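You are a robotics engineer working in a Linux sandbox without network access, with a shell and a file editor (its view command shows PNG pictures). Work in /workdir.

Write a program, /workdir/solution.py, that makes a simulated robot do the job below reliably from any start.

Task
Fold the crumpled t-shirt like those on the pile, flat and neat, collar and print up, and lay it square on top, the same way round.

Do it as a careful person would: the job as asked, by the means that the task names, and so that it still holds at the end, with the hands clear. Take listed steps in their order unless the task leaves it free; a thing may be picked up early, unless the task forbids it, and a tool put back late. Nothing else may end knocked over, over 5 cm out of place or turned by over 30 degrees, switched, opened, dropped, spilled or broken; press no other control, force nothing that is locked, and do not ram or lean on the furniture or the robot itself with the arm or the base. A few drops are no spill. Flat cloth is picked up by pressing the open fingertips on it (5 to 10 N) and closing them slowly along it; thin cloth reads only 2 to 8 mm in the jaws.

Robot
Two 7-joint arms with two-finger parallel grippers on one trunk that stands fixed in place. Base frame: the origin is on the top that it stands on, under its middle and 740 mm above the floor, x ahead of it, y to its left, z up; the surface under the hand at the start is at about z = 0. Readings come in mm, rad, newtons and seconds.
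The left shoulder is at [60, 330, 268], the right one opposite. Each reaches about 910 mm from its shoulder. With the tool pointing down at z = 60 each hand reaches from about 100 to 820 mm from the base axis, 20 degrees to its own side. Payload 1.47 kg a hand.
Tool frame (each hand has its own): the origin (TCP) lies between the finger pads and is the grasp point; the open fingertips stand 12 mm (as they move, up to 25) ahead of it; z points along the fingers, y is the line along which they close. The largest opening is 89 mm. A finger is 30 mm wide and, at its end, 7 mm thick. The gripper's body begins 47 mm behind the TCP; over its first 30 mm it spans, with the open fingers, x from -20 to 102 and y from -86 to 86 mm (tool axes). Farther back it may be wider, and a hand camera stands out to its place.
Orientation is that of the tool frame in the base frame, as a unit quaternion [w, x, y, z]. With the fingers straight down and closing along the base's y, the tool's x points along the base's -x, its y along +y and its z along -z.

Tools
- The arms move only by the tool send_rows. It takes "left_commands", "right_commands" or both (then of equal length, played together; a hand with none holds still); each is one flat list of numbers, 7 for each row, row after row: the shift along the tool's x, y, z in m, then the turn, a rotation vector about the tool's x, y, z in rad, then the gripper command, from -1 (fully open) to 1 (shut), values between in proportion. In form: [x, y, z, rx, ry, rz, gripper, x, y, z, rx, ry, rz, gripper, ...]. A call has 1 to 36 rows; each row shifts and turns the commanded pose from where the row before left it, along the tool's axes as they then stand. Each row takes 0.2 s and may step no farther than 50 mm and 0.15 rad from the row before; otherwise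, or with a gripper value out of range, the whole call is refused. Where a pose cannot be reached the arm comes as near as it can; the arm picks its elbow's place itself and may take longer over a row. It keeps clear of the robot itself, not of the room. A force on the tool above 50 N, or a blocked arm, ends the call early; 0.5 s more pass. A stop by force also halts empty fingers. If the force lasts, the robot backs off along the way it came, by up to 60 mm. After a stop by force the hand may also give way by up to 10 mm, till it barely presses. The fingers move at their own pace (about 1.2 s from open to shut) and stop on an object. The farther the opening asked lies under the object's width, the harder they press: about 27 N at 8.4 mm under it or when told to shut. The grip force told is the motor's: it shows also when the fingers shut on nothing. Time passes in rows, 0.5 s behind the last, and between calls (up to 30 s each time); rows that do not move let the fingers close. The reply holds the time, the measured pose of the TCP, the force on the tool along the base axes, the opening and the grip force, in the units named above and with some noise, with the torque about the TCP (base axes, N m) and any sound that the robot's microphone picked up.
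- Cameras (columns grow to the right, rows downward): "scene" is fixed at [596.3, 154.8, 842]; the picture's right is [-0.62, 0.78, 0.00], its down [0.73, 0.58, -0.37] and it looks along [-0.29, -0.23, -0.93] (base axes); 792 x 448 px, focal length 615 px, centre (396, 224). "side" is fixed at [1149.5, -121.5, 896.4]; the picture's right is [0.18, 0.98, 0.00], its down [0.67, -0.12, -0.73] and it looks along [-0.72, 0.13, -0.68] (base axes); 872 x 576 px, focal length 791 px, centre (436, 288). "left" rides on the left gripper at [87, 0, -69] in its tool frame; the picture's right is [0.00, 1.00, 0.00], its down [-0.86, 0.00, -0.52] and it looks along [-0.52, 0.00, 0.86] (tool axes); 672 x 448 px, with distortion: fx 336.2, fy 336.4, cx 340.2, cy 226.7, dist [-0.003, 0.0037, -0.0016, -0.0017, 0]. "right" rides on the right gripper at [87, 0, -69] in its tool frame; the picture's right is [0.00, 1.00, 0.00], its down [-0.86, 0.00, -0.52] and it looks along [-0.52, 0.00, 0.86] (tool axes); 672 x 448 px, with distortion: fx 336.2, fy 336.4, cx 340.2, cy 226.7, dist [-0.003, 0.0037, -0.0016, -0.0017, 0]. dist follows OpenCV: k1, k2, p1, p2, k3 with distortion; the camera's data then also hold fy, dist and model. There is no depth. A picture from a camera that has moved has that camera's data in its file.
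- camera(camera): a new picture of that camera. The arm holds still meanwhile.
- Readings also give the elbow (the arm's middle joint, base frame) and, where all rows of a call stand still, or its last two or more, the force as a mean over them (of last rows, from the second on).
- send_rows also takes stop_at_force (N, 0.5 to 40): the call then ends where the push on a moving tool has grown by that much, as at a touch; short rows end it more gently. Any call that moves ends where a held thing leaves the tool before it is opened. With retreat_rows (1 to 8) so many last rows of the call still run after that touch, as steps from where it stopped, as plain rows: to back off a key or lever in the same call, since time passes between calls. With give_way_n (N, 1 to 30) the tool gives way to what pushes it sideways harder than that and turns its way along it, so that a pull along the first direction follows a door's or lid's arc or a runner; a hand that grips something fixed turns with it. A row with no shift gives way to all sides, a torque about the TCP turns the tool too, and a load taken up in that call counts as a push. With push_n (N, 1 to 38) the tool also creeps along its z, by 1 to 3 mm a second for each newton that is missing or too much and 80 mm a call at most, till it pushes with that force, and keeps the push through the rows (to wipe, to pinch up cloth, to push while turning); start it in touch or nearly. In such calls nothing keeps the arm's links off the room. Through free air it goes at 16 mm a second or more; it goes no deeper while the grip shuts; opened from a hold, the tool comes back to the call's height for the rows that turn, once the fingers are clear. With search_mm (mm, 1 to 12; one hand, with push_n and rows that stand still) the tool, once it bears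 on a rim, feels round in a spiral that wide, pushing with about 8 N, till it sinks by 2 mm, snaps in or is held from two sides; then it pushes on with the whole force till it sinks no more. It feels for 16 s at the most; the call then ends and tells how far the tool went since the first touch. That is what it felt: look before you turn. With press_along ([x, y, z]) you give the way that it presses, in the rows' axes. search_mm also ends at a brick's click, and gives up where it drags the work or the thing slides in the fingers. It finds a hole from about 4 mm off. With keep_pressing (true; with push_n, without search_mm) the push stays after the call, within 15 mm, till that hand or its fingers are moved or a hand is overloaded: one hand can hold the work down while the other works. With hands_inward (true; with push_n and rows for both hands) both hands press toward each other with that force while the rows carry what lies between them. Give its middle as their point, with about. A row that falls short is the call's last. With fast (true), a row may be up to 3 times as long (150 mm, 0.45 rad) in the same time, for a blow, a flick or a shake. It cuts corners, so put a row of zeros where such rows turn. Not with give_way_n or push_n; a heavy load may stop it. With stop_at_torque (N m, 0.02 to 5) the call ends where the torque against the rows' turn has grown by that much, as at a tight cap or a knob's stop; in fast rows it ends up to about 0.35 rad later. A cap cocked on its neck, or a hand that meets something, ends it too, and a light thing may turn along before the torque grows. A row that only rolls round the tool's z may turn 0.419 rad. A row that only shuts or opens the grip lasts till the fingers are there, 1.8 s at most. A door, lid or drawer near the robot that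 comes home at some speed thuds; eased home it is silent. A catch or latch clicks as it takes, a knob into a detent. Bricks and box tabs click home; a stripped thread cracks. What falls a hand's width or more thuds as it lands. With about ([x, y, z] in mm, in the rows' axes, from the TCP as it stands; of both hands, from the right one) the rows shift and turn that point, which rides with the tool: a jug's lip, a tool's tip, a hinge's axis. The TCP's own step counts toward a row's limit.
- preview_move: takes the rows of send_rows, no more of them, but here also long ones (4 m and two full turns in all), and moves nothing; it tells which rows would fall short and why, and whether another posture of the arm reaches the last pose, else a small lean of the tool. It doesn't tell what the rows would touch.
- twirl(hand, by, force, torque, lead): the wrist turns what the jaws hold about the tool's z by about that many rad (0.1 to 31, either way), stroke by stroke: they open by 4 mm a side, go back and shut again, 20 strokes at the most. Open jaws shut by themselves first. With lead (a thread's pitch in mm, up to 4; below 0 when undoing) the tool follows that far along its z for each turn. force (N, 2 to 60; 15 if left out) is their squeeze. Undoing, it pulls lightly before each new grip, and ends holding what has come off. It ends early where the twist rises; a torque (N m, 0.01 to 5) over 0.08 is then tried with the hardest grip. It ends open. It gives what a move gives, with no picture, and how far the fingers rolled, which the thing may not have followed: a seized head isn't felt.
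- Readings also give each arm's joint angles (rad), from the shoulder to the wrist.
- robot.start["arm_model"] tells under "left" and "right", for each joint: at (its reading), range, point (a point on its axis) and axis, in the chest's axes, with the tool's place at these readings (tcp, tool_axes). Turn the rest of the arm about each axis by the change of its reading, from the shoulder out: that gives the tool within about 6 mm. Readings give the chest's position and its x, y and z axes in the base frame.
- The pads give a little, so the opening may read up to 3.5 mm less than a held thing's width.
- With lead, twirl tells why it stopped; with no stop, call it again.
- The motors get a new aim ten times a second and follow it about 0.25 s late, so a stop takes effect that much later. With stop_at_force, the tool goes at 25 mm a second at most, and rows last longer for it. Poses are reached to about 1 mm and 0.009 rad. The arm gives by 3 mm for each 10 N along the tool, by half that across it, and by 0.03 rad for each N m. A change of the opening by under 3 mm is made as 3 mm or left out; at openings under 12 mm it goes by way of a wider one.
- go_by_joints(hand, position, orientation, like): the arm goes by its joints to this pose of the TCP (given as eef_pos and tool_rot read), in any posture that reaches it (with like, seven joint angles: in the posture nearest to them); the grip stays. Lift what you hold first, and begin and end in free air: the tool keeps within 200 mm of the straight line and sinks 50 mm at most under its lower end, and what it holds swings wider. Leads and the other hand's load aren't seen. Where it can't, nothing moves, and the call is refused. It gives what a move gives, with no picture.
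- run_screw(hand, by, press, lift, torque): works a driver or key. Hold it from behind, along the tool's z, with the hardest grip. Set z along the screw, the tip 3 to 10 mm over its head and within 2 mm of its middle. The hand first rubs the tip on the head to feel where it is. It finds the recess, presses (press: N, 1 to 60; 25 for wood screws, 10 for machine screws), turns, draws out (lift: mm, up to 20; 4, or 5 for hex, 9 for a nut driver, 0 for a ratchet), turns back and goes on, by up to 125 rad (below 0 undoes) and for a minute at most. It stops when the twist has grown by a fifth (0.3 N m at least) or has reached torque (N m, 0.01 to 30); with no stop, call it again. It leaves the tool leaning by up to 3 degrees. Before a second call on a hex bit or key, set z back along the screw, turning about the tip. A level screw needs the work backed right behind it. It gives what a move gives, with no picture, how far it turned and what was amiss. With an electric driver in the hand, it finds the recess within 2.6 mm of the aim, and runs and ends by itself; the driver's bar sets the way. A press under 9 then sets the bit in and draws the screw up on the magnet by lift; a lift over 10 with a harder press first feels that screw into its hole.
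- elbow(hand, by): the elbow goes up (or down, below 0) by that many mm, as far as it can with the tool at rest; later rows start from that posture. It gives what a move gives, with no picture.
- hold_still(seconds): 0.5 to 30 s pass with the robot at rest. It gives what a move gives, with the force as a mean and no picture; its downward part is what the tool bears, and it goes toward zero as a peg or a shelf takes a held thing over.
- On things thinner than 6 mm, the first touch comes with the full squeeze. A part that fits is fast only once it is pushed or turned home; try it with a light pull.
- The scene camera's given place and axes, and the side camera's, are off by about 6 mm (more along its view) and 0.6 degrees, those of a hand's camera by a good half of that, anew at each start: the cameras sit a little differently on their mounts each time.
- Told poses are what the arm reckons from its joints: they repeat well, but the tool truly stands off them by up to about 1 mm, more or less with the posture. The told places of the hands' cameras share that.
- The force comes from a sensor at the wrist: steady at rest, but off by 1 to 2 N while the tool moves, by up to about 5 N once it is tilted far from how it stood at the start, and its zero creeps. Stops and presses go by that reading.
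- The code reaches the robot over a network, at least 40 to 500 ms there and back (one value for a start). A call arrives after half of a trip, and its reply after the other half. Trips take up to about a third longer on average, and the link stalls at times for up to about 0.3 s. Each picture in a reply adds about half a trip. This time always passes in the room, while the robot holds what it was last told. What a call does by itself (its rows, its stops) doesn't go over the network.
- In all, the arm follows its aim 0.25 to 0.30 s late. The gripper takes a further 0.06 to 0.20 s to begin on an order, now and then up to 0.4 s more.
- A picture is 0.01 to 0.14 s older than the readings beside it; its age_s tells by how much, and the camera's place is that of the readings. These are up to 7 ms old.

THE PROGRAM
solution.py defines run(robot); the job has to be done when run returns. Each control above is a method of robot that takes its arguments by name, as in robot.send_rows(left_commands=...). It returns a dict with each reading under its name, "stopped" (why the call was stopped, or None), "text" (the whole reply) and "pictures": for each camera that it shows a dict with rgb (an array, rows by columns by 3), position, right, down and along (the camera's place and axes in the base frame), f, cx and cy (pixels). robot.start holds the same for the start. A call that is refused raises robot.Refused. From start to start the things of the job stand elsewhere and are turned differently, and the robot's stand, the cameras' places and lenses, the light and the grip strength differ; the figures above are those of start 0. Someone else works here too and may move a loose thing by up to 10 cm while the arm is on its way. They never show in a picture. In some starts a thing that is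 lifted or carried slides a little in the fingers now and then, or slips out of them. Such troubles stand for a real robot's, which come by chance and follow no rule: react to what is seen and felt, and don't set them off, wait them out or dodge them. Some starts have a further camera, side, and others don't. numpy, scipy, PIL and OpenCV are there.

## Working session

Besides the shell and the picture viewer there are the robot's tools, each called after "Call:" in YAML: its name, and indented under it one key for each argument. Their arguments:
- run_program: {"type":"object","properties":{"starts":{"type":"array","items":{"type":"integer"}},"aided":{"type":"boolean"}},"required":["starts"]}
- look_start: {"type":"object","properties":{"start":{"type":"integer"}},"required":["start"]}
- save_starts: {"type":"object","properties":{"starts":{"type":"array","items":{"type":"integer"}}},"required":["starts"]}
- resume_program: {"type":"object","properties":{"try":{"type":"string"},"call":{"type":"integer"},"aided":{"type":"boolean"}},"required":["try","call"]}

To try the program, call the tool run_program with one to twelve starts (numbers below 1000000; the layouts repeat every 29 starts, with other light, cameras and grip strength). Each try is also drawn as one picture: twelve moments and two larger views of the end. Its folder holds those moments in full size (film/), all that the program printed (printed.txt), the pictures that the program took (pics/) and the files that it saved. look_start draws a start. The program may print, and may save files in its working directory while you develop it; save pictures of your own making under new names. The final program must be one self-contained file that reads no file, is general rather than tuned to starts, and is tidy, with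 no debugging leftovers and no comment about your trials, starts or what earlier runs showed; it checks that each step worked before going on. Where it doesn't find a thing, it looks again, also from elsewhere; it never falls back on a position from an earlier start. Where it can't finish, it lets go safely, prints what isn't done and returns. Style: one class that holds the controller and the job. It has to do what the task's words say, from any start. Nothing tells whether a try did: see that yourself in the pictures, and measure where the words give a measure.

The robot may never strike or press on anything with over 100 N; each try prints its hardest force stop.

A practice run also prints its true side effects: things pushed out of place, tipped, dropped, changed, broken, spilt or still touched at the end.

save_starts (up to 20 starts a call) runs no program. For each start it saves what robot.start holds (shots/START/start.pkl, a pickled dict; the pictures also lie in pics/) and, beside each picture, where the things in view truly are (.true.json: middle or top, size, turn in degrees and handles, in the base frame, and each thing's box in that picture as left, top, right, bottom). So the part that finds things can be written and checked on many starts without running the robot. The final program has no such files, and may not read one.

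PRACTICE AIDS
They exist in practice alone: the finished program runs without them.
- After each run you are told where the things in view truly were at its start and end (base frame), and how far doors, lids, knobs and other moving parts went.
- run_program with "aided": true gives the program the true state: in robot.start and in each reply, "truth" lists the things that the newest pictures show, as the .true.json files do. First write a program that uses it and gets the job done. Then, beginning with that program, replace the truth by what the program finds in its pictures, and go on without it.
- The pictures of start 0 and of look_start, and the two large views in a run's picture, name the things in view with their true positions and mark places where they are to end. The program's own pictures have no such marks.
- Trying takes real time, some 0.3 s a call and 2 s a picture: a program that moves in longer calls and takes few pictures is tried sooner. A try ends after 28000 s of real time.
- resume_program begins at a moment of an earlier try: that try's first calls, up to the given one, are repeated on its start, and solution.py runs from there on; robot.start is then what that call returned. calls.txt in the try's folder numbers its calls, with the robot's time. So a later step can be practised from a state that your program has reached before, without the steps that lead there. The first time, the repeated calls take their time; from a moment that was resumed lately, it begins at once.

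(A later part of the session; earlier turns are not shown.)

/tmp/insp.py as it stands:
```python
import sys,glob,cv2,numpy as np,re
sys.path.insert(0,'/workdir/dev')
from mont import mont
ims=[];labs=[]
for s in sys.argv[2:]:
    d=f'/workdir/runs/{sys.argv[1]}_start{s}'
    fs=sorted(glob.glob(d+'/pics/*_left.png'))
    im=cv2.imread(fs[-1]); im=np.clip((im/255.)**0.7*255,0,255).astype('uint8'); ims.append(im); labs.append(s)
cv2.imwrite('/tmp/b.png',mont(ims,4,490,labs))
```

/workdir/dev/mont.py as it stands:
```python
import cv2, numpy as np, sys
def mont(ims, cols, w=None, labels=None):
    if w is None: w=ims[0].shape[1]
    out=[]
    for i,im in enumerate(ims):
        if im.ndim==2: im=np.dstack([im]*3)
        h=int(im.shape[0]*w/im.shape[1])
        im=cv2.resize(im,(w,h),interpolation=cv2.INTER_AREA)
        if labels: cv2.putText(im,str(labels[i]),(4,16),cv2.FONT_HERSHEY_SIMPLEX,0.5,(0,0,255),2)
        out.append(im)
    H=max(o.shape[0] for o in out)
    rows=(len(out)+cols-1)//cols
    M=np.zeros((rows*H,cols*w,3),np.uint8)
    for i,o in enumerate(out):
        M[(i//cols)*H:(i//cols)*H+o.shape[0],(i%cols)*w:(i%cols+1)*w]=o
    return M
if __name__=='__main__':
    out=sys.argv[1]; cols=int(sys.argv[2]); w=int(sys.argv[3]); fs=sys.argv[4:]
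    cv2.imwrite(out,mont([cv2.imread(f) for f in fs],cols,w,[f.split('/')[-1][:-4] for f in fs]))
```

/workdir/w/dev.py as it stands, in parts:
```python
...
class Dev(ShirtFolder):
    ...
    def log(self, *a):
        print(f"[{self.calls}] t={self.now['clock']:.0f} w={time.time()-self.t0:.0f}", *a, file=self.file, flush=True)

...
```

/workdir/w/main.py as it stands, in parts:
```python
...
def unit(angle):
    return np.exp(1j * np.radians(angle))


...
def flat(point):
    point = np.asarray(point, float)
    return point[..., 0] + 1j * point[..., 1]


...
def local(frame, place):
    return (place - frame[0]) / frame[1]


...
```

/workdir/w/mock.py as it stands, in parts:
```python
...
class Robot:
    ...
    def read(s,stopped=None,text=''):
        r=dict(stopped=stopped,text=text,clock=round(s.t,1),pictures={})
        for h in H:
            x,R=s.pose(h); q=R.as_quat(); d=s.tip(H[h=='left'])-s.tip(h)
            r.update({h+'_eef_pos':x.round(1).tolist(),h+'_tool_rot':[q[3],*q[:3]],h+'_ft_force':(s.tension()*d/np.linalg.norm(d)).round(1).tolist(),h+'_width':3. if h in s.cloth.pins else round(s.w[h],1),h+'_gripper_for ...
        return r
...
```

Call:
run_program:
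  starts: [0,5,14,17,23,7,10,12,19,9,27,2]
  aided: true

```text
start 0: the program ran to its end; ended at 267 s after 97 calls; force stops 0; side effects: none; picture: runs/020_start0/film.png
truly, at the start (base frame, mm): blue work t-shirt middle [550.0, 38.0, 37.0], its own corners (two of the hem, then the upper outer ends) [[642.0, 92.0, 2.0], [561.0, 6.0, 2.0], [657.0, -63.0, 1.0], [590.0, 100.0, 1.0]], the middle of its top edge [458.0, -79.0, 2.0], 14% lying open; folded blue t-shirt middle [494.0, 420.0, 29.0], turned 92.0 degrees
truly, at the end (base frame, mm): blue work t-shirt middle [523.0, 435.0, 51.0], its own corners (two of the hem, then the upper outer ends) [[385.0, 378.0, 47.0], [428.0, 453.0, 51.0], [465.0, 390.0, 40.0], [472.0, 484.0, 58.0]], the middle of its top edge [329.0, 399.0, 41.0], 30% lying open; folded blue t-shirt middle [488.0, 424.0, 29.0], turned 93.0 degrees; folded blue t-shirt middle [483.0, 420.0, 9.0], turned 92.0 degrees
variant {}
clock 266.5 stage return_pile

start 5: the program ran to its end; ended at 237 s after 100 calls; force stops 0; side effects: none; picture: runs/020_start5/film.png
truly, at the start (base frame, mm): blue work t-shirt middle [479.0, -3.0, 37.0], its own corners (two of the hem, then the upper outer ends) [[580.0, -39.0, 2.0], [462.0, -31.0, 2.0], [471.0, -149.0, 1.0], [553.0, 7.0, 1.0]], the middle of its top edge [331.0, -6.0, 2.0], 15% lying open; folded blue t-shirt middle [603.0, 247.0, 29.0], turned 42.0 degrees
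truly, at the end (base frame, mm): blue work t-shirt middle [626.0, 234.0, 51.0], its own corners (two of the hem, then the upper outer ends) [[514.0, 320.0, 40.0], [574.0, 379.0, 41.0], [560.0, 236.0, 40.0], [613.0, 286.0, 51.0]], the middle of its top edge [499.0, 371.0, 41.0], 29% lying open; folded blue t-shirt middle [607.0, 245.0, 29.0], turned 42.0 degrees; folded blue t-shirt middle [606.0, 253.0, 9.0], turned 40.0 degrees
variant {'early': 1}
clock 237.2 stage return_pile

start 14: the program ran to its end; ended at 185 s after 73 calls; force stops 0; side effects: wj tee is still touched; picture: runs/020_start14/film.png
truly, at the start (base frame, mm): blue work t-shirt middle [474.0, -108.0, 37.0], its own corners (two of the hem, then the upper outer ends) [[559.0, -172.0, 2.0], [448.0, -130.0, 2.0], [423.0, -245.0, 1.0], [547.0, -121.0, 1.0]], the middle of its top edge [331.0, -68.0, 2.0], 14% lying open; folded blue t-shirt middle [665.0, 308.0, 29.0], turned 44.0 degrees; folded blue t-shirt middle [668.0, 319.0, 9.0], turned 42.0 degrees
truly, at the end (base frame, mm): blue work t-shirt middle [179.0, -52.0, 57.0], its own corners (two of the hem, then the upper outer ends) [[228.0, 22.0, 32.0], [100.0, -70.0, 26.0], [295.0, -120.0, 193.0], [119.0, 125.0, 1.0]], the middle of its top edge [269.0, -60.0, 4.0], 20% lying open
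variant {'over': 10}
Starting over: the sleeves don't come to hand
clock 184.9 stage recover

start 17: the program ran to its end; ended at 244 s after 99 calls; force stops 0; side effects: none; picture: runs/020_start17/film.png
truly, at the start (base frame, mm): blue work t-shirt middle [554.0, 35.0, 37.0], its own corners (two of the hem, then the upper outer ends) [[628.0, 112.0, 2.0], [573.0, 6.0, 2.0], [684.0, -33.0, 1.0], [575.0, 106.0, 1.0]], the middle of its top edge [497.0, -103.0, 2.0], 14% lying open; folded blue t-shirt middle [497.0, 332.0, 29.0], turned 97.0 degrees; folded blue t-shirt middle [492.0, 332.0, 9.0], turned 94.0 degrees
truly, at the end (base frame, mm): blue work t-shirt middle [525.0, 323.0, 51.0], its own corners (two of the hem, then the upper outer ends) [[360.0, 247.0, 41.0], [372.0, 329.0, 41.0], [525.0, 282.0, 46.0], [480.0, 341.0, 52.0]], the middle of its top edge [359.0, 306.0, 47.0], 29% lying open; folded blue t-shirt middle [498.0, 328.0, 29.0], turned 98.0 degrees; folded blue t-shirt middle [495.0, 318.0, 9.0], turned 96.0 degrees
variant {'over': 0}
clock 243.8 stage return_pile

start 23: the program ran to its end; ended at 234 s after 96 calls; force stops 0; side effects: none; picture: runs/020_start23/film.png
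truly, at the start (base frame, mm): blue work t-shirt middle [535.0, -49.0, 37.0], its own corners (two of the hem, then the upper outer ends) [[628.0, 4.0, 2.0], [546.0, -82.0, 2.0], [642.0, -150.0, 1.0], [575.0, 13.0, 1.0]], the middle of its top edge [443.0, -166.0, 2.0], 14% lying open; folded blue t-shirt middle [482.0, 412.0, 29.0], turned 79.0 degrees; folded blue t-shirt middle [479.0, 420.0, 9.0], turned 77.0 degrees
truly, at the end (base frame, mm): blue work t-shirt middle [509.0, 411.0, 52.0], its own corners (two of the hem, then the upper outer ends) [[334.0, 408.0, 41.0], [379.0, 460.0, 41.0], [473.0, 372.0, 40.0], [486.0, 451.0, 66.0]], the middle of its top edge [338.0, 444.0, 44.0], 28% lying open; folded blue t-shirt middle [484.0, 414.0, 29.0], turned 79.0 degrees; folded blue t-shirt middle [479.0, 415.0, 9.0], turned 78.0 degrees
variant {'over': 10}
clock 233.9 stage return_pile

start 7: the program ran to its end; ended at 160 s after 77 calls; force stops 0; side effects: wj pile was pushed out of place; picture: runs/020_start7/film.png
truly, at the start (base frame, mm): blue work t-shirt middle [309.0, 87.0, 37.0], its own corners (two of the hem, then the upper outer ends) [[385.0, 13.0, 2.0], [281.0, 69.0, 2.0], [240.0, -42.0, 1.0], [380.0, 66.0, 1.0]], the middle of its top edge [172.0, 145.0, 2.0], 14% lying open; folded blue t-shirt middle [573.0, 356.0, 29.0], turned 49.0 degrees; folded blue t-shirt middle [573.0, 362.0, 9.0], turned 46.0 degrees
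truly, at the end (base frame, mm): blue work t-shirt middle [234.0, 191.0, 19.0], its own corners (two of the hem, then the upper outer ends) [[429.0, 352.0, 41.0], [263.0, -76.0, 8.0], [160.0, -35.0, 12.0], [245.0, 480.0, 9.0]], the middle of its top edge [221.0, 205.0, 10.0], 36% lying open
variant {'early': 1}
Starting over: the hem doesn't lie flat
Starting over: the hem doesn't lie flat
clock 159.8 stage recover

start 10: the program ran to its end; ended at 262 s after 101 calls; force stops 0; side effects: none; picture: runs/020_start10/film.png
truly, at the start (base frame, mm): blue work t-shirt middle [337.0, 7.0, 37.0], its own corners (two of the hem, then the upper outer ends) [[444.0, 9.0, 2.0], [331.0, -27.0, 2.0], [382.0, -133.0, 1.0], [403.0, 42.0, 1.0]], the middle of its top edge [201.0, -51.0, 2.0], 15% lying open; folded blue t-shirt middle [575.0, 309.0, 29.0], turned 64.0 degrees; folded blue t-shirt middle [578.0, 318.0, 9.0], turned 61.0 degrees
truly, at the end (base frame, mm): blue work t-shirt middle [580.0, 299.0, 51.0], its own corners (two of the hem, then the upper outer ends) [[446.0, 284.0, 43.0], [495.0, 333.0, 49.0], [514.0, 277.0, 40.0], [530.0, 350.0, 50.0]], the middle of its top edge [399.0, 387.0, 33.0], 31% lying open; folded blue t-shirt middle [577.0, 301.0, 29.0], turned 65.0 degrees; folded blue t-shirt middle [577.0, 305.0, 9.0], turned 63.0 degrees
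variant {'early': 1}
clock 262.1 stage return_pile

start 12: the program ran to its end; ended at 133 s after 56 calls; force stops 0; side effects: wj pile was pushed out of place; picture: runs/020_start12/film.png
truly, at the start (base frame, mm): blue work t-shirt middle [372.0, 159.0, 37.0], its own corners (two of the hem, then the upper outer ends) [[445.0, 80.0, 2.0], [343.0, 141.0, 2.0], [297.0, 32.0, 1.0], [442.0, 133.0, 1.0]], the middle of its top edge [238.0, 223.0, 2.0], 14% lying open; folded blue t-shirt middle [559.0, 485.0, 29.0], turned 61.0 degrees; folded blue t-shirt middle [560.0, 492.0, 9.0], turned 58.0 degrees
truly, at the end (base frame, mm): blue work t-shirt middle [478.0, 226.0, 32.0], its own corners (two of the hem, then the upper outer ends) [[166.0, 356.0, 4.0], [399.0, -35.0, 9.0], [575.0, 8.0, -67.0], [536.0, 458.0, 1.0]], the middle of its top edge [533.0, 257.0, 42.0], 48% lying open
variant {'early': 1}
Starting over: the hem doesn't lie flat
clock 132.5 stage recover

start 19: the program ran to its end; ended at 243 s after 87 calls; force stops 0; side effects: none; picture: runs/020_start19/film.png
truly, at the start (base frame, mm): blue work t-shirt middle [268.0, -35.0, 37.0], its own corners (two of the hem, then the upper outer ends) [[371.0, -64.0, 2.0], [252.0, -65.0, 2.0], [269.0, -182.0, 1.0], [341.0, -21.0, 1.0]], the middle of its top edge [120.0, -50.0, 2.0], 15% lying open; folded blue t-shirt middle [452.0, 274.0, 29.0], turned 47.0 degrees; folded blue t-shirt middle [453.0, 282.0, 9.0], turned 45.0 degrees
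truly, at the end (base frame, mm): blue work t-shirt middle [512.0, 234.0, 53.0], its own corners (two of the hem, then the upper outer ends) [[636.0, 231.0, 51.0], [450.0, 207.0, 49.0], [412.0, 226.0, 40.0], [480.0, 333.0, 51.0]], the middle of its top edge [350.0, 376.0, 41.0], 29% lying open
variant {}
clock 241.1 stage return_pile

start 9: the program ran to its end; ended at 274 s after 96 calls; force stops 0; side effects: wj pile was pushed out of place; wj tee is still touched; picture: runs/020_start9/film.png
truly, at the start (base frame, mm): blue work t-shirt middle [482.0, 129.0, 37.0], its own corners (two of the hem, then the upper outer ends) [[556.0, 52.0, 2.0], [453.0, 111.0, 2.0], [409.0, 2.0, 1.0], [552.0, 104.0, 1.0]], the middle of its top edge [348.0, 192.0, 2.0], 14% lying open
truly, at the end (base frame, mm): blue work t-shirt middle [302.0, -193.0, 47.0], its own corners (two of the hem, then the upper outer ends) [[260.0, -1.0, 2.0], [484.0, -316.0, -37.0], [412.0, -393.0, -84.0], [194.0, -56.0, 1.0]], the middle of its top edge [454.0, -81.0, 2.0], 36% lying open; laundry basket middle [-191.0, -92.0, 35.0], turned 129.0 degrees
variant {}
Starting over: a pinch stays empty
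clock 273.4 stage recover

start 27: the program ran to its end; ended at 163 s after 74 calls; force stops 0; side effects: none; picture: runs/020_start27/film.png
truly, at the start (base frame, mm): blue work t-shirt middle [550.0, 91.0, 37.0], its own corners (two of the hem, then the upper outer ends) [[626.0, 16.0, 2.0], [522.0, 72.0, 2.0], [481.0, -39.0, 1.0], [621.0, 69.0, 1.0]], the middle of its top edge [413.0, 149.0, 2.0], 14% lying open
truly, at the end (base frame, mm): blue work t-shirt middle [527.0, -13.0, 19.0], its own corners (two of the hem, then the upper outer ends) [[549.0, -295.0, -72.0], [540.0, -201.0, 26.0], [543.0, 165.0, 24.0], [340.0, -58.0, 1.0]], the middle of its top edge [495.0, 233.0, 2.0], 38% lying open
variant {'over': 0}
Starting over: the hands don't hold the hem
Starting over: the hem doesn't lie flat
clock 162.7 stage recover

start 2: the program ran to its end; ended at 292 s after 105 calls; force stops 0; side effects: none; picture: runs/020_start2/film.png
truly, at the start (base frame, mm): blue work t-shirt middle [558.0, -30.0, 37.0], its own corners (two of the hem, then the upper outer ends) [[636.0, -102.0, 2.0], [530.0, -49.0, 2.0], [493.0, -161.0, 1.0], [629.0, -49.0, 1.0]], the middle of its top edge [419.0, 24.0, 2.0], 14% lying open; folded blue t-shirt middle [717.0, 341.0, 29.0], turned 56.0 degrees
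truly, at the end (base frame, mm): blue work t-shirt middle [742.0, 331.0, 51.0], its own corners (two of the hem, then the upper outer ends) [[602.0, 365.0, 41.0], [668.0, 400.0, 46.0], [666.0, 327.0, 46.0], [724.0, 399.0, 49.0]], the middle of its top edge [568.0, 424.0, 41.0], 30% lying open
variant {'over': 10}
clock 291.4 stage return_pile
```

```bash
cd /workdir; python3 /tmp/insp.py 020 0 5 17 23 10 19 2; python3 dev/stk.py 020 "tuck hang,tuck laid,inspect end,return_pile end" 4 450 0 5 17 23
```

```text
(no output)
```

View /tmp/b.png

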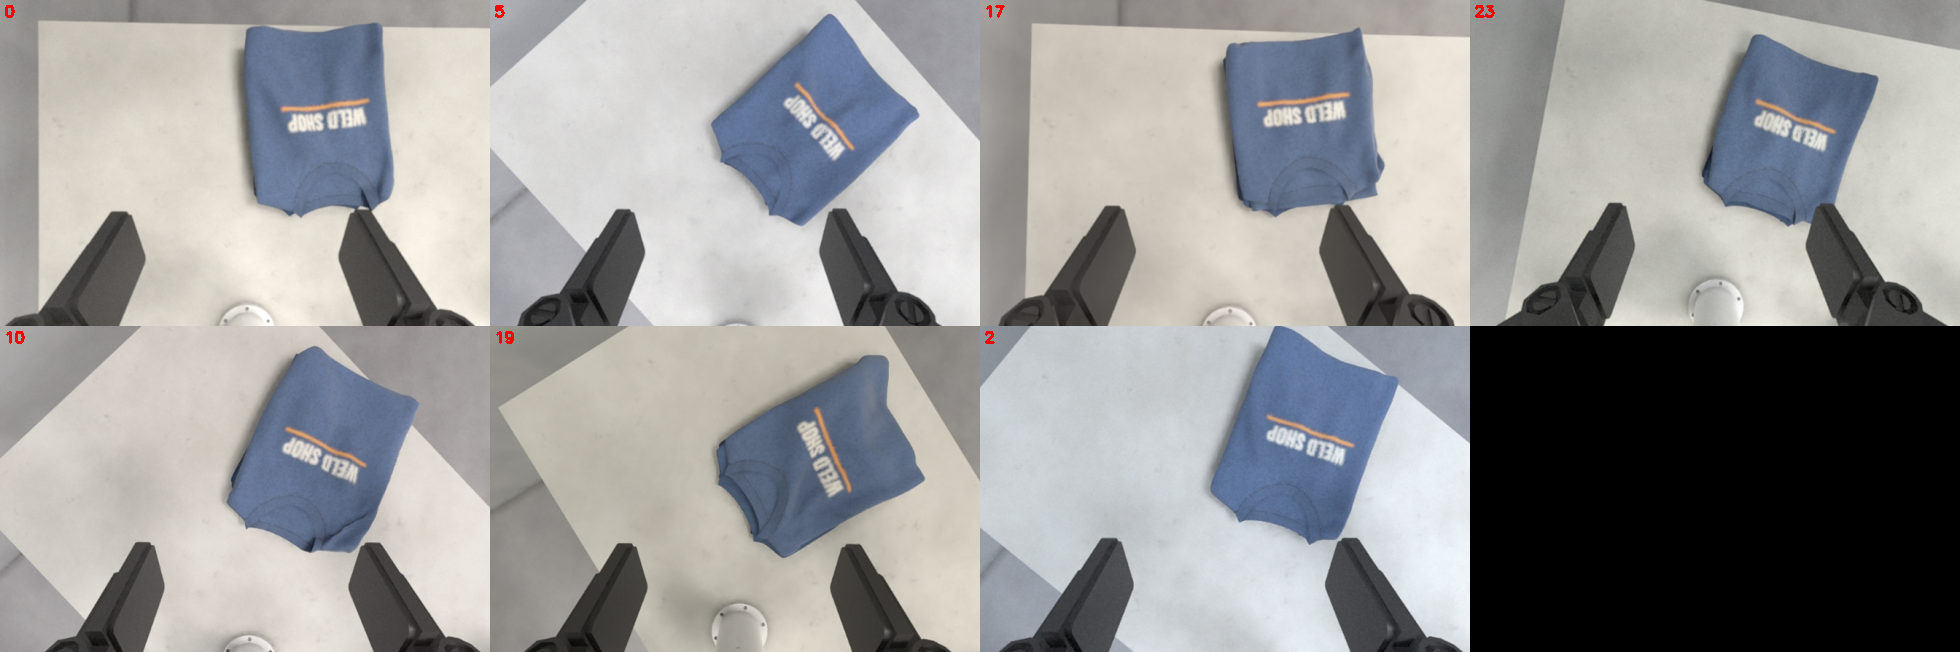

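View /tmp/a.png

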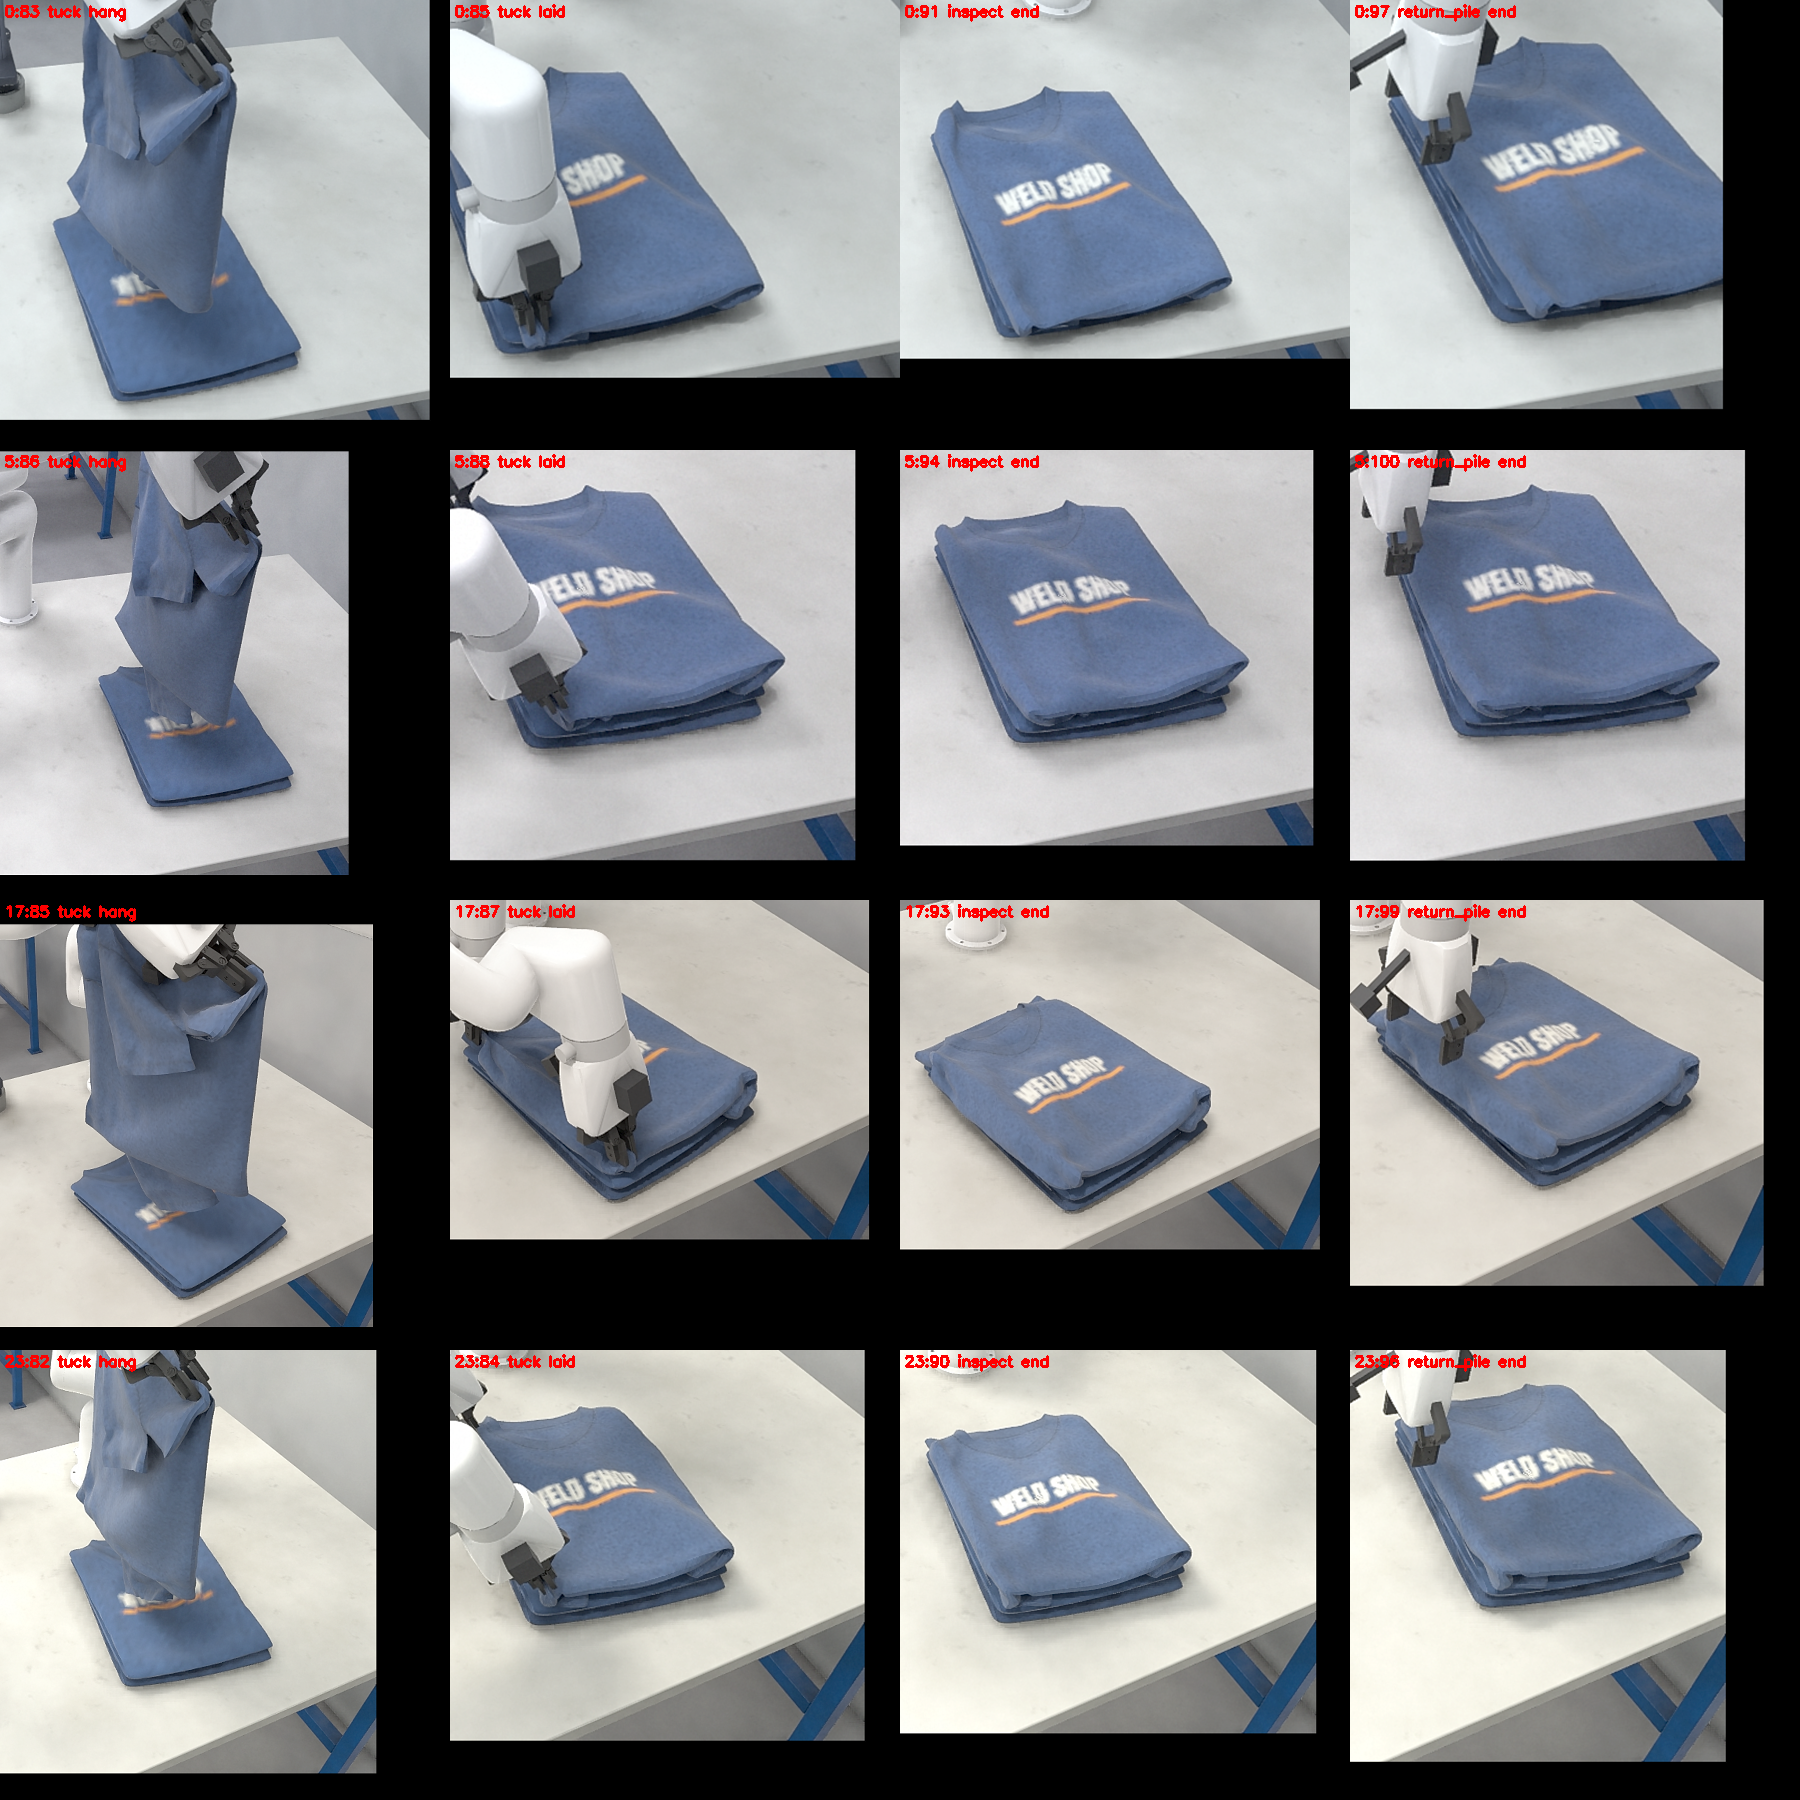

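```bash
cd /workdir; cat /tmp/insp.py /tmp/h.py /tmp/l.py dev/show.py; ls runs/020_start0 runs/020_start0/pics | head -100; grep -n "pile {\|truth" runs/020_start0/log.txt | tail -8 | cut -c1-400
```

```text
import sys,glob,cv2,numpy as np,re
sys.path.insert(0,'/workdir/dev')
from mont import mont
ims=[];labs=[]
for s in sys.argv[2:]:
    d=f'/workdir/runs/{sys.argv[1]}_start{s}'
    fs=sorted(glob.glob(d+'/pics/*_left.png'))
    im=cv2.imread(fs[-1]); im=np.clip((im/255.)**0.7*255,0,255).astype('uint8'); ims.append(im); labs.append(s)
cv2.imwrite('/tmp/b.png',mont(ims,4,490,labs))
import glob,re,json,sys,numpy as np
N=['H0','H1','S2','S3','N']
for f in sorted(glob.glob(f'runs/{sys.argv[1]}_*/log.txt'),key=lambda f:int(f.split('start')[1].split('/')[0])):
    if len(sys.argv)>2 and f.split('start')[1].split('/')[0] not in sys.argv[2:]: continue
    L=open(f).read().split('\n'); print(f); tips={}; w={}; T=None; stage=''
    for i,l in enumerate(L):
        m=re.findall(r'\|(\w) \[(-?\d+), (-?\d+), (-?\d+).*?\] w=([\d.]+)',l)
        for h,x,y,z,ww in m: tips[h]=np.array([int(x),int(y),int(z)]); w[h]=float(ww)
        if ' truth ' in l:
            c=json.loads(l[l.index('[['):l.index(']]')+2]); n=json.loads(l[l.index(']]')+3:l.index('{')]); T=np.array(c+[n])
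        def near(p,flat=False):
            d=np.linalg.norm((T-p)[:,:2 if flat else 3],axis=1); k=np.argsort(d); return f'{N[k[0]]}:{d[k[0]]:.0f}/{N[k[1]]}:{d[k[1]]:.0f}'
        head=l.split(' w=')[0]
        if '=====' in l: stage=l.split()[-1]
        if 'PINCH' in l and stage not in ('halve','tuck','stack'):
            print('  ',head,'pinch',*[f"{h} {x},{y} {near(np.array([int(x),int(y),0]))}" for h,x,y in re.findall(r"'(\w)': \((-?\d+), (-?\d+)\)",l.split('}')[0])])
        if 'SIDE' in l and 'hang' in l and stage not in ('halve','tuck','stack'): print('  ',head,'  HANG',*[f'{h} {near(tips[h])} w={w[h]}' for h in 'lr'],'span %.0f'%np.linalg.norm(tips['l']-tips['r']),'z',*T[:,2])
        if 'FAILED' in l and 'FAILED' not in ''.join(L[i-3:i]) or '====' in l and 'lay_out' not in l and 'survey' not in l: print('  ',l[:110])
        if 'PRINTS' in l and stage in ('lay_out','change_hands'): print('  ',head,l[l.index('PRINTS'):][:100])
import re,sys
L=open(f'/workdir/runs/{sys.argv[1]}/log.txt').read().split('\n'); a,b=int(sys.argv[2]),int(sys.argv[3]); q=len(sys.argv)>4
for l in L:
    m=re.match(r'\[(\d+)\] t=(\d+) w=(\d+) (.*)',l)
    if not m or not a<=int(m[1])<=b: continue
    s=m[4].strip()
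    if s.startswith('variant'): continue
    if s.startswith('truth'): s=s[:s.index('{')]
    if not q: s=re.sub(r' q=\[.*?\]','',s); s=re.sub(r' F=\[.*?\]','',s)
    print(m[1],'t',m[2],s[:330 if q else 190].replace(', ',','))
import sys,re,glob,cv2,os
sys.path.insert(0,'/workdir/dev')
from mont import mont
# show.py out cols width kind(v|s|b) filter runs...
out,cols,w,kind,flt=sys.argv[1],int(sys.argv[2]),int(sys.argv[3]),sys.argv[4],sys.argv[5]
ims=[];labs=[]
for run in sys.argv[6:]:
    d=f'/workdir/runs/{run}'; items=[]
    tags=[(int(l[1:l.index(']')]),l.split('SIDE ')[1].strip()) for l in open(d+'/log.txt') if ' SIDE ' in l]
    fs=sorted(glob.glob(d+'/pics/*_side.png'))[-len(tags):] if tags else []
    if kind in 'sb': items+=[(k,t,f) for (k,t),f in zip(tags,fs)]
    if kind in 'vb': items+=[(int(os.path.basename(f)[1:4]),'v '+os.path.basename(f)[5:-4],f) for f in glob.glob(d+'/v*.jpg')]
    for k,t,f in sorted(items):
        if re.search(flt,t):
            im=cv2.imread(f); ims.append(cv2.resize(im,(700,int(700*im.shape[0]/im.shape[1])))); labs.append(f"{run.split('start')[1]}:{k} {t}")
cv2.imwrite(out,mont(ims,cols,w,labs))
runs/020_start0:
calls.txt
film
film.png
log.txt
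pics
plans.pkl
printed.txt
solution.py
v004_survey.jpg
v007_take_lobe.jpg
v014_take_lowest.jpg
v026_take_sleeve.jpg
v039_take_hem.jpg
v048_lay_out.jpg
v054_halve.jpg
v065_draw_pile.jpg
v072_draw_pile.jpg
v076_tuck.jpg
v090_inspect.jpg

runs/020_start0/pics:
000_left.json
000_left.png
000_right.json
000_right.png
000_scene.json
000_scene.png
000_side.json
000_side.png
004_left.json
004_left.png
005_right.json
005_right.png
007_left.json
007_left.png
008_right.json
008_right.png
020_left.json
020_left.png
028_side.json
028_side.png
036_left.json
036_left.png
045_side.json
045_side.png
053_left.json
053_left.png
054_right.json
054_right.png
063_side.json
063_side.png
065_left.json
065_left.png
066_right.json
066_right.png
072_left.json
072_left.png
073_right.json
073_right.png
081_side.json
081_side.png
087_left.json
087_left.png
096_left.json
096_left.png
097_side.json
097_side.png
099_left.json
099_left.png
100_right.json
100_right.png
110_side.json
110_side.png
112_side.json
112_side.png
117_left.json
117_left.png
118_right.json
118_right.png
119_side.json
119_side.png
126_side.json
126_side.png
148:[83] t=233 w=3111    truth [[415, 78, 465], [448, 58, 180], [487, 114, 89], [510, 48, 353]] [358, 87, 447] {'centre': [553.0, 97.0, 383.0], 'corners': [[339.0, 100.0, 371.0], [344.0, 92.0, 385.0], [716.0, 57.0, 466.0], [692.0, 165.0, 206.0]], 'top_z': 568.0, 'lies_open': 0.09}
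151:[85] t=241 w=3246    truth [[409, 127, 48], [450, 206, 50], [490, 145, 40], [493, 238, 59]] [353, 148, 41] {'centre': [546.0, 193.0, 51.0], 'corners': [[358.0, 310.0, 53.0], [372.0, 60.0, 77.0], [714.0, 84.0, 50.0], [701.0, 338.0, 69.0]], 'top_z': 83.0, 'lies_open': 0.29}
157:[89] t=250 w=3296    truth [[410, 130, 47], [451, 207, 51], [490, 145, 40], [493, 239, 58]] [353, 150, 41] {'centre': [546.0, 193.0, 51.0], 'corners': [[358.0, 311.0, 53.0], [381.0, 45.0, 62.0], [714.0, 73.0, 68.0], [701.0, 338.0, 67.0]], 'top_z': 82.0, 'lies_open': 0.3}
158:[90] t=250 w=3297    truth [[410, 130, 47], [451, 207, 51], [490, 145, 40], [493, 239, 58]] [353, 150, 41] {'centre': [546.0, 193.0, 51.0], 'corners': [[358.0, 311.0, 53.0], [381.0, 45.0, 62.0], [714.0, 73.0, 68.0], [701.0, 338.0, 67.0]], 'top_z': 82.0, 'lies_open': 0.3}
159:[91] t=250 w=3300    truth [[410, 130, 47], [451, 207, 51], [490, 145, 40], [493, 239, 58]] [353, 150, 41] {'centre': [546.0, 193.0, 51.0], 'corners': [[358.0, 311.0, 53.0], [381.0, 45.0, 62.0], [714.0, 73.0, 68.0], [701.0, 338.0, 67.0]], 'top_z': 82.0, 'lies_open': 0.3}
167:[97] t=266 w=3349    truth [[385, 378, 47], [428, 453, 51], [465, 390, 40], [472, 484, 58]] [329, 399, 41] {'centre': [523.0, 435.0, 51.0], 'corners': [[338.0, 560.0, 52.0], [346.0, 299.0, 69.0], [689.0, 312.0, 55.0], [684.0, 575.0, 66.0]], 'top_z': 81.0, 'lies_open': 0.3}
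168:[97] t=266 w=3349    pile {'name': 'folded blue t-shirt', 'centre': [488.0, 424.0, 29.0], 'size': [286.0, 372.0, 20.0], 'yaw': 93.0, 'tilt': 0, 'foot_top_z': [20.0, 39.0]}
169:[97] t=266 w=3349    pile {'name': 'folded blue t-shirt', 'centre': [483.0, 420.0, 9.0], 'size': [286.0, 372.0, 20.0], 'yaw': 92.0, 'tilt': 0, 'foot_top_z': [-4.0, 22.0]}
```

```bash
cd /workdir; python3 /tmp/h.py 020 14 7 12 9 27 | cut -c1-220
```

```text
runs/020_start7/log.txt
   [4] t=7 w=14 ===== draw_pile
   [14] t=26 w=39 ===== take_lobe
   [18] t=32 pinch r 246,-12 S2:31/H1:88
   [20] t=40 w=157 ===== take_lowest
   [24] t=52 pinch l 241,52 S3:21/H0:109
   [28] t=72 w=676 ===== take_hem
   [30] t=74   HANG l S3:14/N:343 w=4.0 r S2:30/N:344 w=4.3 span 630 z 112 103 565 564 439
   [37] t=84 w=897 FAILED the hem doesn't lie flat
   [38] t=84 w=899 ===== recover
   [44] t=93 w=913 ===== draw_pile
   [47] t=95 w=919 ===== take_lobe
   [51] t=100 pinch r 113,-21 S2:26/H1:223
   [53] t=112 w=1158 ===== take_lowest
   [57] t=124 pinch l 275,77 S3:20/H0:66
   [61] t=139 w=1738 ===== take_hem
   [63] t=141   HANG l S3:17/N:306 w=6.5 r S2:52/N:337 w=4.8 span 591 z 90 137 530 574 449
   [70] t=151 w=1933 FAILED the hem doesn't lie flat
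   [71] t=151 w=1935 ===== recover
runs/020_start9/log.txt
   [4] t=8 w=15 ===== take_lobe
   [8] t=16 pinch r 416,40 S2:39/H1:80
   [10] t=27 w=223 ===== take_lowest
   [14] t=40 pinch l 430,123 H0:32/S3:125
   [18] t=58 w=661 ===== take_sleeve
   [20] t=61   HANG l H0:35/H1:394 w=5.2 r S2:28/N:334 w=4.4 span 671 z 510 216 500 74 197
   [26] t=73 pinch l 384,181 S3:23/H1:178
   [30] t=92 w=1356 ===== take_hem
   [32] t=94   HANG l S3:22/N:351 w=3.6 r S2:27/N:334 w=4.0 span 629 z 83 95 569 575 438
   [39] t=107 pinch r 441,-146 H1:38/S2:140 l 360,269 H0:50/S3:132
   [45] t=134   HANG l H0:38/H1:410 w=3.6 r H1:25/H0:412 w=3.6 span 407 z 704 678 201 219 79
   [48] t=138 PRINTS [[(441, 26), '-20.4deg']]
   [51] t=147 w=2157 ===== halve
   [64] t=183 w=2793 ===== draw_pile
   [83] t=232 w=2873 ===== tuck
   [92] t=262 w=3192 FAILED a pinch stays empty
   [93] t=262 w=3202 ===== recover
runs/020_start12/log.txt
   [4] t=8 w=16 ===== draw_pile
   [14] t=29 w=86 ===== take_lobe
   [18] t=36 pinch r 274,11 S2:35/H1:82
   [20] t=44 w=239 ===== take_lowest
   [24] t=57 pinch l 274,92 H0:37/S3:110
   [28] t=74 w=675 ===== take_sleeve
   [30] t=77   HANG l H0:32/H1:380 w=6.9 r S2:31/N:328 w=3.9 span 655 z 493 231 484 94 206
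   [36] t=88 pinch l 608,399 H1:78/S3:80
   [40] t=109 w=1512 ===== take_hem
   [42] t=111   HANG l S3:66/N:301 w=3.7 r S2:28/N:342 w=3.9 span 587 z 51 118 567 520 448
   [49] t=123 w=1714 FAILED the hem doesn't lie flat
   [50] t=123 w=1716 ===== recover
runs/020_start14/log.txt
   [4] t=7 w=14 ===== take_lobe
   [8] t=16 pinch r 419,-215 S2:30/H1:90
   [10] t=25 w=126 ===== take_lowest
   [14] t=38 pinch l 379,36 S3:51/H0:105
   [18] t=54 w=644 ===== take_sleeve
   [20] t=56   HANG l S3:74/N:335 w=6.4 r S2:24/N:333 w=4.1 span 551 z 237 167 604 541 424
   [26] t=68 pinch r 294,-121 H1:27/N:96
   [30] t=87 w=1497 ===== take_sleeve
   [32] t=90   HANG l S3:86/N:317 w=6.4 r S2:274/N:317 w=2.4 span 353 z 240 230 337 526 352
   [41] t=107 pinch l 359,-127 H0:43/S3:127
   [45] t=122 w=2104 ===== take_sleeve
   [47] t=124   HANG l H0:148/S3:324 w=4.1 r S2:277/N:316 w=2.0 span 435 z 476 270 334 308 320
   [53] t=136 pinch r 253,-114 H1:29/N:89
   [57] t=150 w=2588 ===== take_sleeve
   [59] t=152   HANG l H0:150/H1:290 w=4.1 r H1:67/H0:344 w=2.8 span 331 z 468 582 174 272 159
   [68] t=169 pinch l 277,-162 S2:21/N:110
   [70] t=177 w=3070 ===== recover
runs/020_start27/log.txt
   [4] t=7 w=15 ===== take_lobe
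   [8] t=13 pinch r 484,-5 S2:34/H1:86
   [10] t=21 w=131 ===== take_lowest
   [14] t=33 pinch l 446,79 H0:39/S3:76
   [18] t=47 w=589 ===== take_hem
   [20] t=49   HANG l H0:44/S3:100 w=5.2 r S2:39/N:332 w=4.0 span 561 z 565 220 573 475 381
   [27] t=59 pinch r 530,-164 S2:55/N:174 l 521,247 S3:64/H0:146
   [31] t=80 w=1385 FAILED the hands don't hold the hem
   [32] t=80 w=1388 ===== recover
   [35] t=85 w=1465 ===== take_lowest
   [39] t=96 pinch r 293,63 H1:39/S2:151
   [43] t=110 w=1848 ===== take_sleeve
   [45] t=112   HANG l S3:77/N:257 w=4.0 r H1:142/H0:250 w=6.1 span 527 z 389 474 129 549 354
   [54] t=126 pinch l 410,13 S2:22/H1:249
   [58] t=144 w=2457 ===== take_hem
   [60] t=145   HANG l S2:24/N:347 w=4.0 r H1:164/H0:256 w=5.7 span 566 z 327 421 572 28 236
   [67] t=155 w=2603 FAILED the hem doesn't lie flat
   [68] t=155 w=2604 ===== recover
```

```bash
mkdir -p /workdir/dev; cat > /workdir/dev/ev.py <<'E'
"""final result: truth corners of the shirt in the top slab's frame + rectified inspect picture"""
import sys,glob,re,json,ast,cv2,numpy as np
sys.path.insert(0,'/workdir/dev'); sys.path.insert(0,'/workdir/w')
from mont import mont
import main as M
ims=[];labs=[]
for s in sys.argv[2:]:
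    d=f'/workdir/runs/{sys.argv[1]}_start{s}'
    L=open(d+'/log.txt').read().split('\n')
    T=[l for l in L if ' truth ' in l]; t=ast.literal_eval(T[-1][T[-1].index('{'):])
    neck=json.loads(T[-1][T[-1].index(']]')+3:T[-1].index('{')])
    k=T[-1].split(']')[0]+']'
    piles=[ast.literal_eval(l[l.index('{'):]) for l in L if l.startswith(k) and ' pile {' in l]
    piles=sorted(piles,key=lambda p:-p['centre'][2])
    if piles:
        p=piles[0]; fr=(complex(*p['centre'][:2]),M.unit(p['yaw']+90))
        c=M.local(fr,M.flat(t['corners'])); n=M.local(fr,M.flat(neck))
        print(s,'slab z',p['centre'][2],'corners',[(round(x.real),round(x.imag),int(z[2])) for x,z in zip(c,t['corners'])],'neck',(round(n.real),round(n.imag)),'mid',np.round(M.local(fr,M.flat(t['centre']))),'top',t['top_z'])
    else: print(s,'no pile truth',t)
E
cd /workdir; python3 dev/ev.py 020 0 5 17 23 10 19 2; grep -h "FIND_PILE\|BAY\|SQUARED\|PINCH" runs/020_start9/log.txt | cut -c1-250; python3 /tmp/l.py 020_start9 83 96
```

```text
0 slab z 29.0 corners [(143, -144, 52), (148, 117, 69), (-195, 122, 55), (-204, -141, 66)] neck (160, 17) mid (-36-9j) top 81.0
5 slab z 29.0 corners [(149, 135, 55), (-174, 128, 71), (-173, -144, 83), (144, -151, 50)] neck (166, -4) mid (-21-7j) top 89.0
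17 slab z 29.0 corners [(155, -122, 40), (159, 138, 50), (-174, 137, 70), (-189, -115, 60)] neck (141, 2) mid (-26+9j) top 87.0
23 slab z 29.0 corners [(154, 135, 47), (-177, 129, 67), (-176, -136, 69), (143, -126, 50)] neck (149, -2) mid (-25-2j) top 83.0
10 slab z 29.0 corners [(179, -137, 33), (165, 136, 58), (-167, 128, 74), (-182, -108, 67)] neck (198, -3) mid (-4+1j) top 79.0
19 no pile truth {'centre': [512.0, 234.0, 53.0], 'corners': [[259.0, 288.0, 55.0], [476.0, 56.0, 65.0], [711.0, 186.0, 35.0], [461.0, 457.0, 45.0]], 'top_z': 95.0, 'lies_open': 0.29}
2 slab z 29.0 corners [(152, -147, 36), (156, 131, 54), (-181, 129, 57), (-188, -139, 79)] neck (172, 10) mid (-24-6j) top 88.0
[4] t=8 w=14    FIND_PILE True
[8] t=16 w=23 PINCH {'r': (416, 40)} [51.6] {'thickness': 20}
[14] t=40 w=414 PINCH {'l': (430, 123)} [-135.2] {}
[26] t=73 w=991 PINCH {'l': (384, 181)} [-31.3] {}
[39] t=107 w=1563 PINCH {'r': (441, -146), 'l': (360, 269)} [-78.9] {}
[54] t=150 w=2171    FIND_PILE True
[54] t=150 w=2171    BAY [(624, 99), '147.9deg']
[54] t=150 w=2171 PINCH {'l': (394, 282), 'r': (248, -116)} [69.9, {'l': (154, 6), 'r': (261, -421)}] {'opening': 42}
[68] t=194 w=2806    FIND_PILE True
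[68] t=194 w=2806    BAY [(625, 99), '147.9deg']
[68] t=194 w=2806    BAY [(625, 99), '147.9deg']
[75] t=214 w=2832    FIND_PILE True
[75] t=214 w=2832    BAY [(637, 77), '152.4deg']
[75] t=214 w=2832    BAY [(637, 77), '152.4deg']
[82] t=232 w=2871    FIND_PILE True
[82] t=232 w=2871    BAY [(641, 71), '154.8deg']
[86] t=236 w=2879    FIND_PILE True
[86] t=236 w=2879    SQUARED [[(352, -175), '13.6deg'], -146.9]
[86] t=236 w=2879 PINCH {'l': (465, -11), 'r': (195, -76)} [13.6, {'l': (450, 37), 'r': (702, -81)}] {'opening': 62, 'force': 8, 'thickness': 12}
83 t 232 truth [[418,52,3],[476,-305,-91],[407,-393,-134],[342,81,1]] [542,-116,2] 
83 t 232 pile {'name': 'folded blue t-shirt','centre': [608.0,89.0,29.0],'size': [286.0,372.0,20.0],'yaw': 65.0,'tilt': 0,'foot_top_z': [20.0,39.0]}
83 t 232 SIDE draw_pile end
83 t 232 ===== tuck
84 t 236 send  |l [276,54,435,-52,19,-24] w=88.8 |r [321,-326,435,0,23,0] w=88.8
85 t 236 truth [[418,52,3],[476,-305,-91],[407,-393,-134],[342,81,1]] [542,-116,2] 
86 t 236 truth [[418,52,3],[476,-305,-91],[407,-393,-134],[342,81,1]] [542,-116,2] 
86 t 236 PRINTS [[(639,72),'155.0deg']]
86 t 236 FIND_PILE True
86 t 236 PRINTS [[(352,-175),'15.9deg']]
86 t 236 BORDER [146.9,'-2.3deg',0.8]
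86 t 236 SQUARED [[(352,-175),'13.6deg'],-146.9]
86 t 236 PINCH {'l': (465,-11),'r': (195,-76)} [13.6,{'l': (450,37),'r': (702,-81)}] {'opening': 62,'force': 8,'thickness': 12}
87 t 242 send  |l [466,-13,62,-166,0,0] w=62.0 |r [194,-77,21,14,0,0] w=62.0
88 t 247 send  |l [466,-12,37,-166,0,0] w=0.0 |r [195,-76,6,14,0,0] w=7.2
89 t 249 send  |l [465,-12,59,-167,0,0] w=76.4 |r [195,-76,6,14,0,0] w=7.2
90 t 254 send  |l [466,-11,37,-167,0,0] w=0.0 |r [195,-76,6,14,0,0] w=7.2
91 t 256 send  |l [464,-11,58,-167,0,0] w=86.0 |r [195,-76,6,14,0,0] w=7.2
92 t 262 send  |l [466,-12,37,-167,0,0] w=0.0 |r [195,-76,6,14,0,0] w=7.2
92 t 262 FAILED a pinch stays empty
93 t 262 truth [[429,15,1],[475,-313,-84],[404,-397,-122],[351,59,1]] [542,-117,2] 
93 t 262 SIDE tuck failed
93 t 262 ===== recover
94 t 266 send  |l [466,-12,39,-167,0,0] w=60.4 |r [195,-76,6,14,0,0] w=7.2
95 t 268 send  |l [465,38,193,-167,0,0] w=60.4 |r [194,-127,197,14,0,0] w=6.8
96 t 273 send  |l [378,415,471,15,30,8] w=60.4 |r [194,-127,197,14,0,0] w=6.8
```

```bash
cd /workdir; python3 dev/show.py /tmp/a.png 4 480 b . 020_start9
```

```text
(no output)
```

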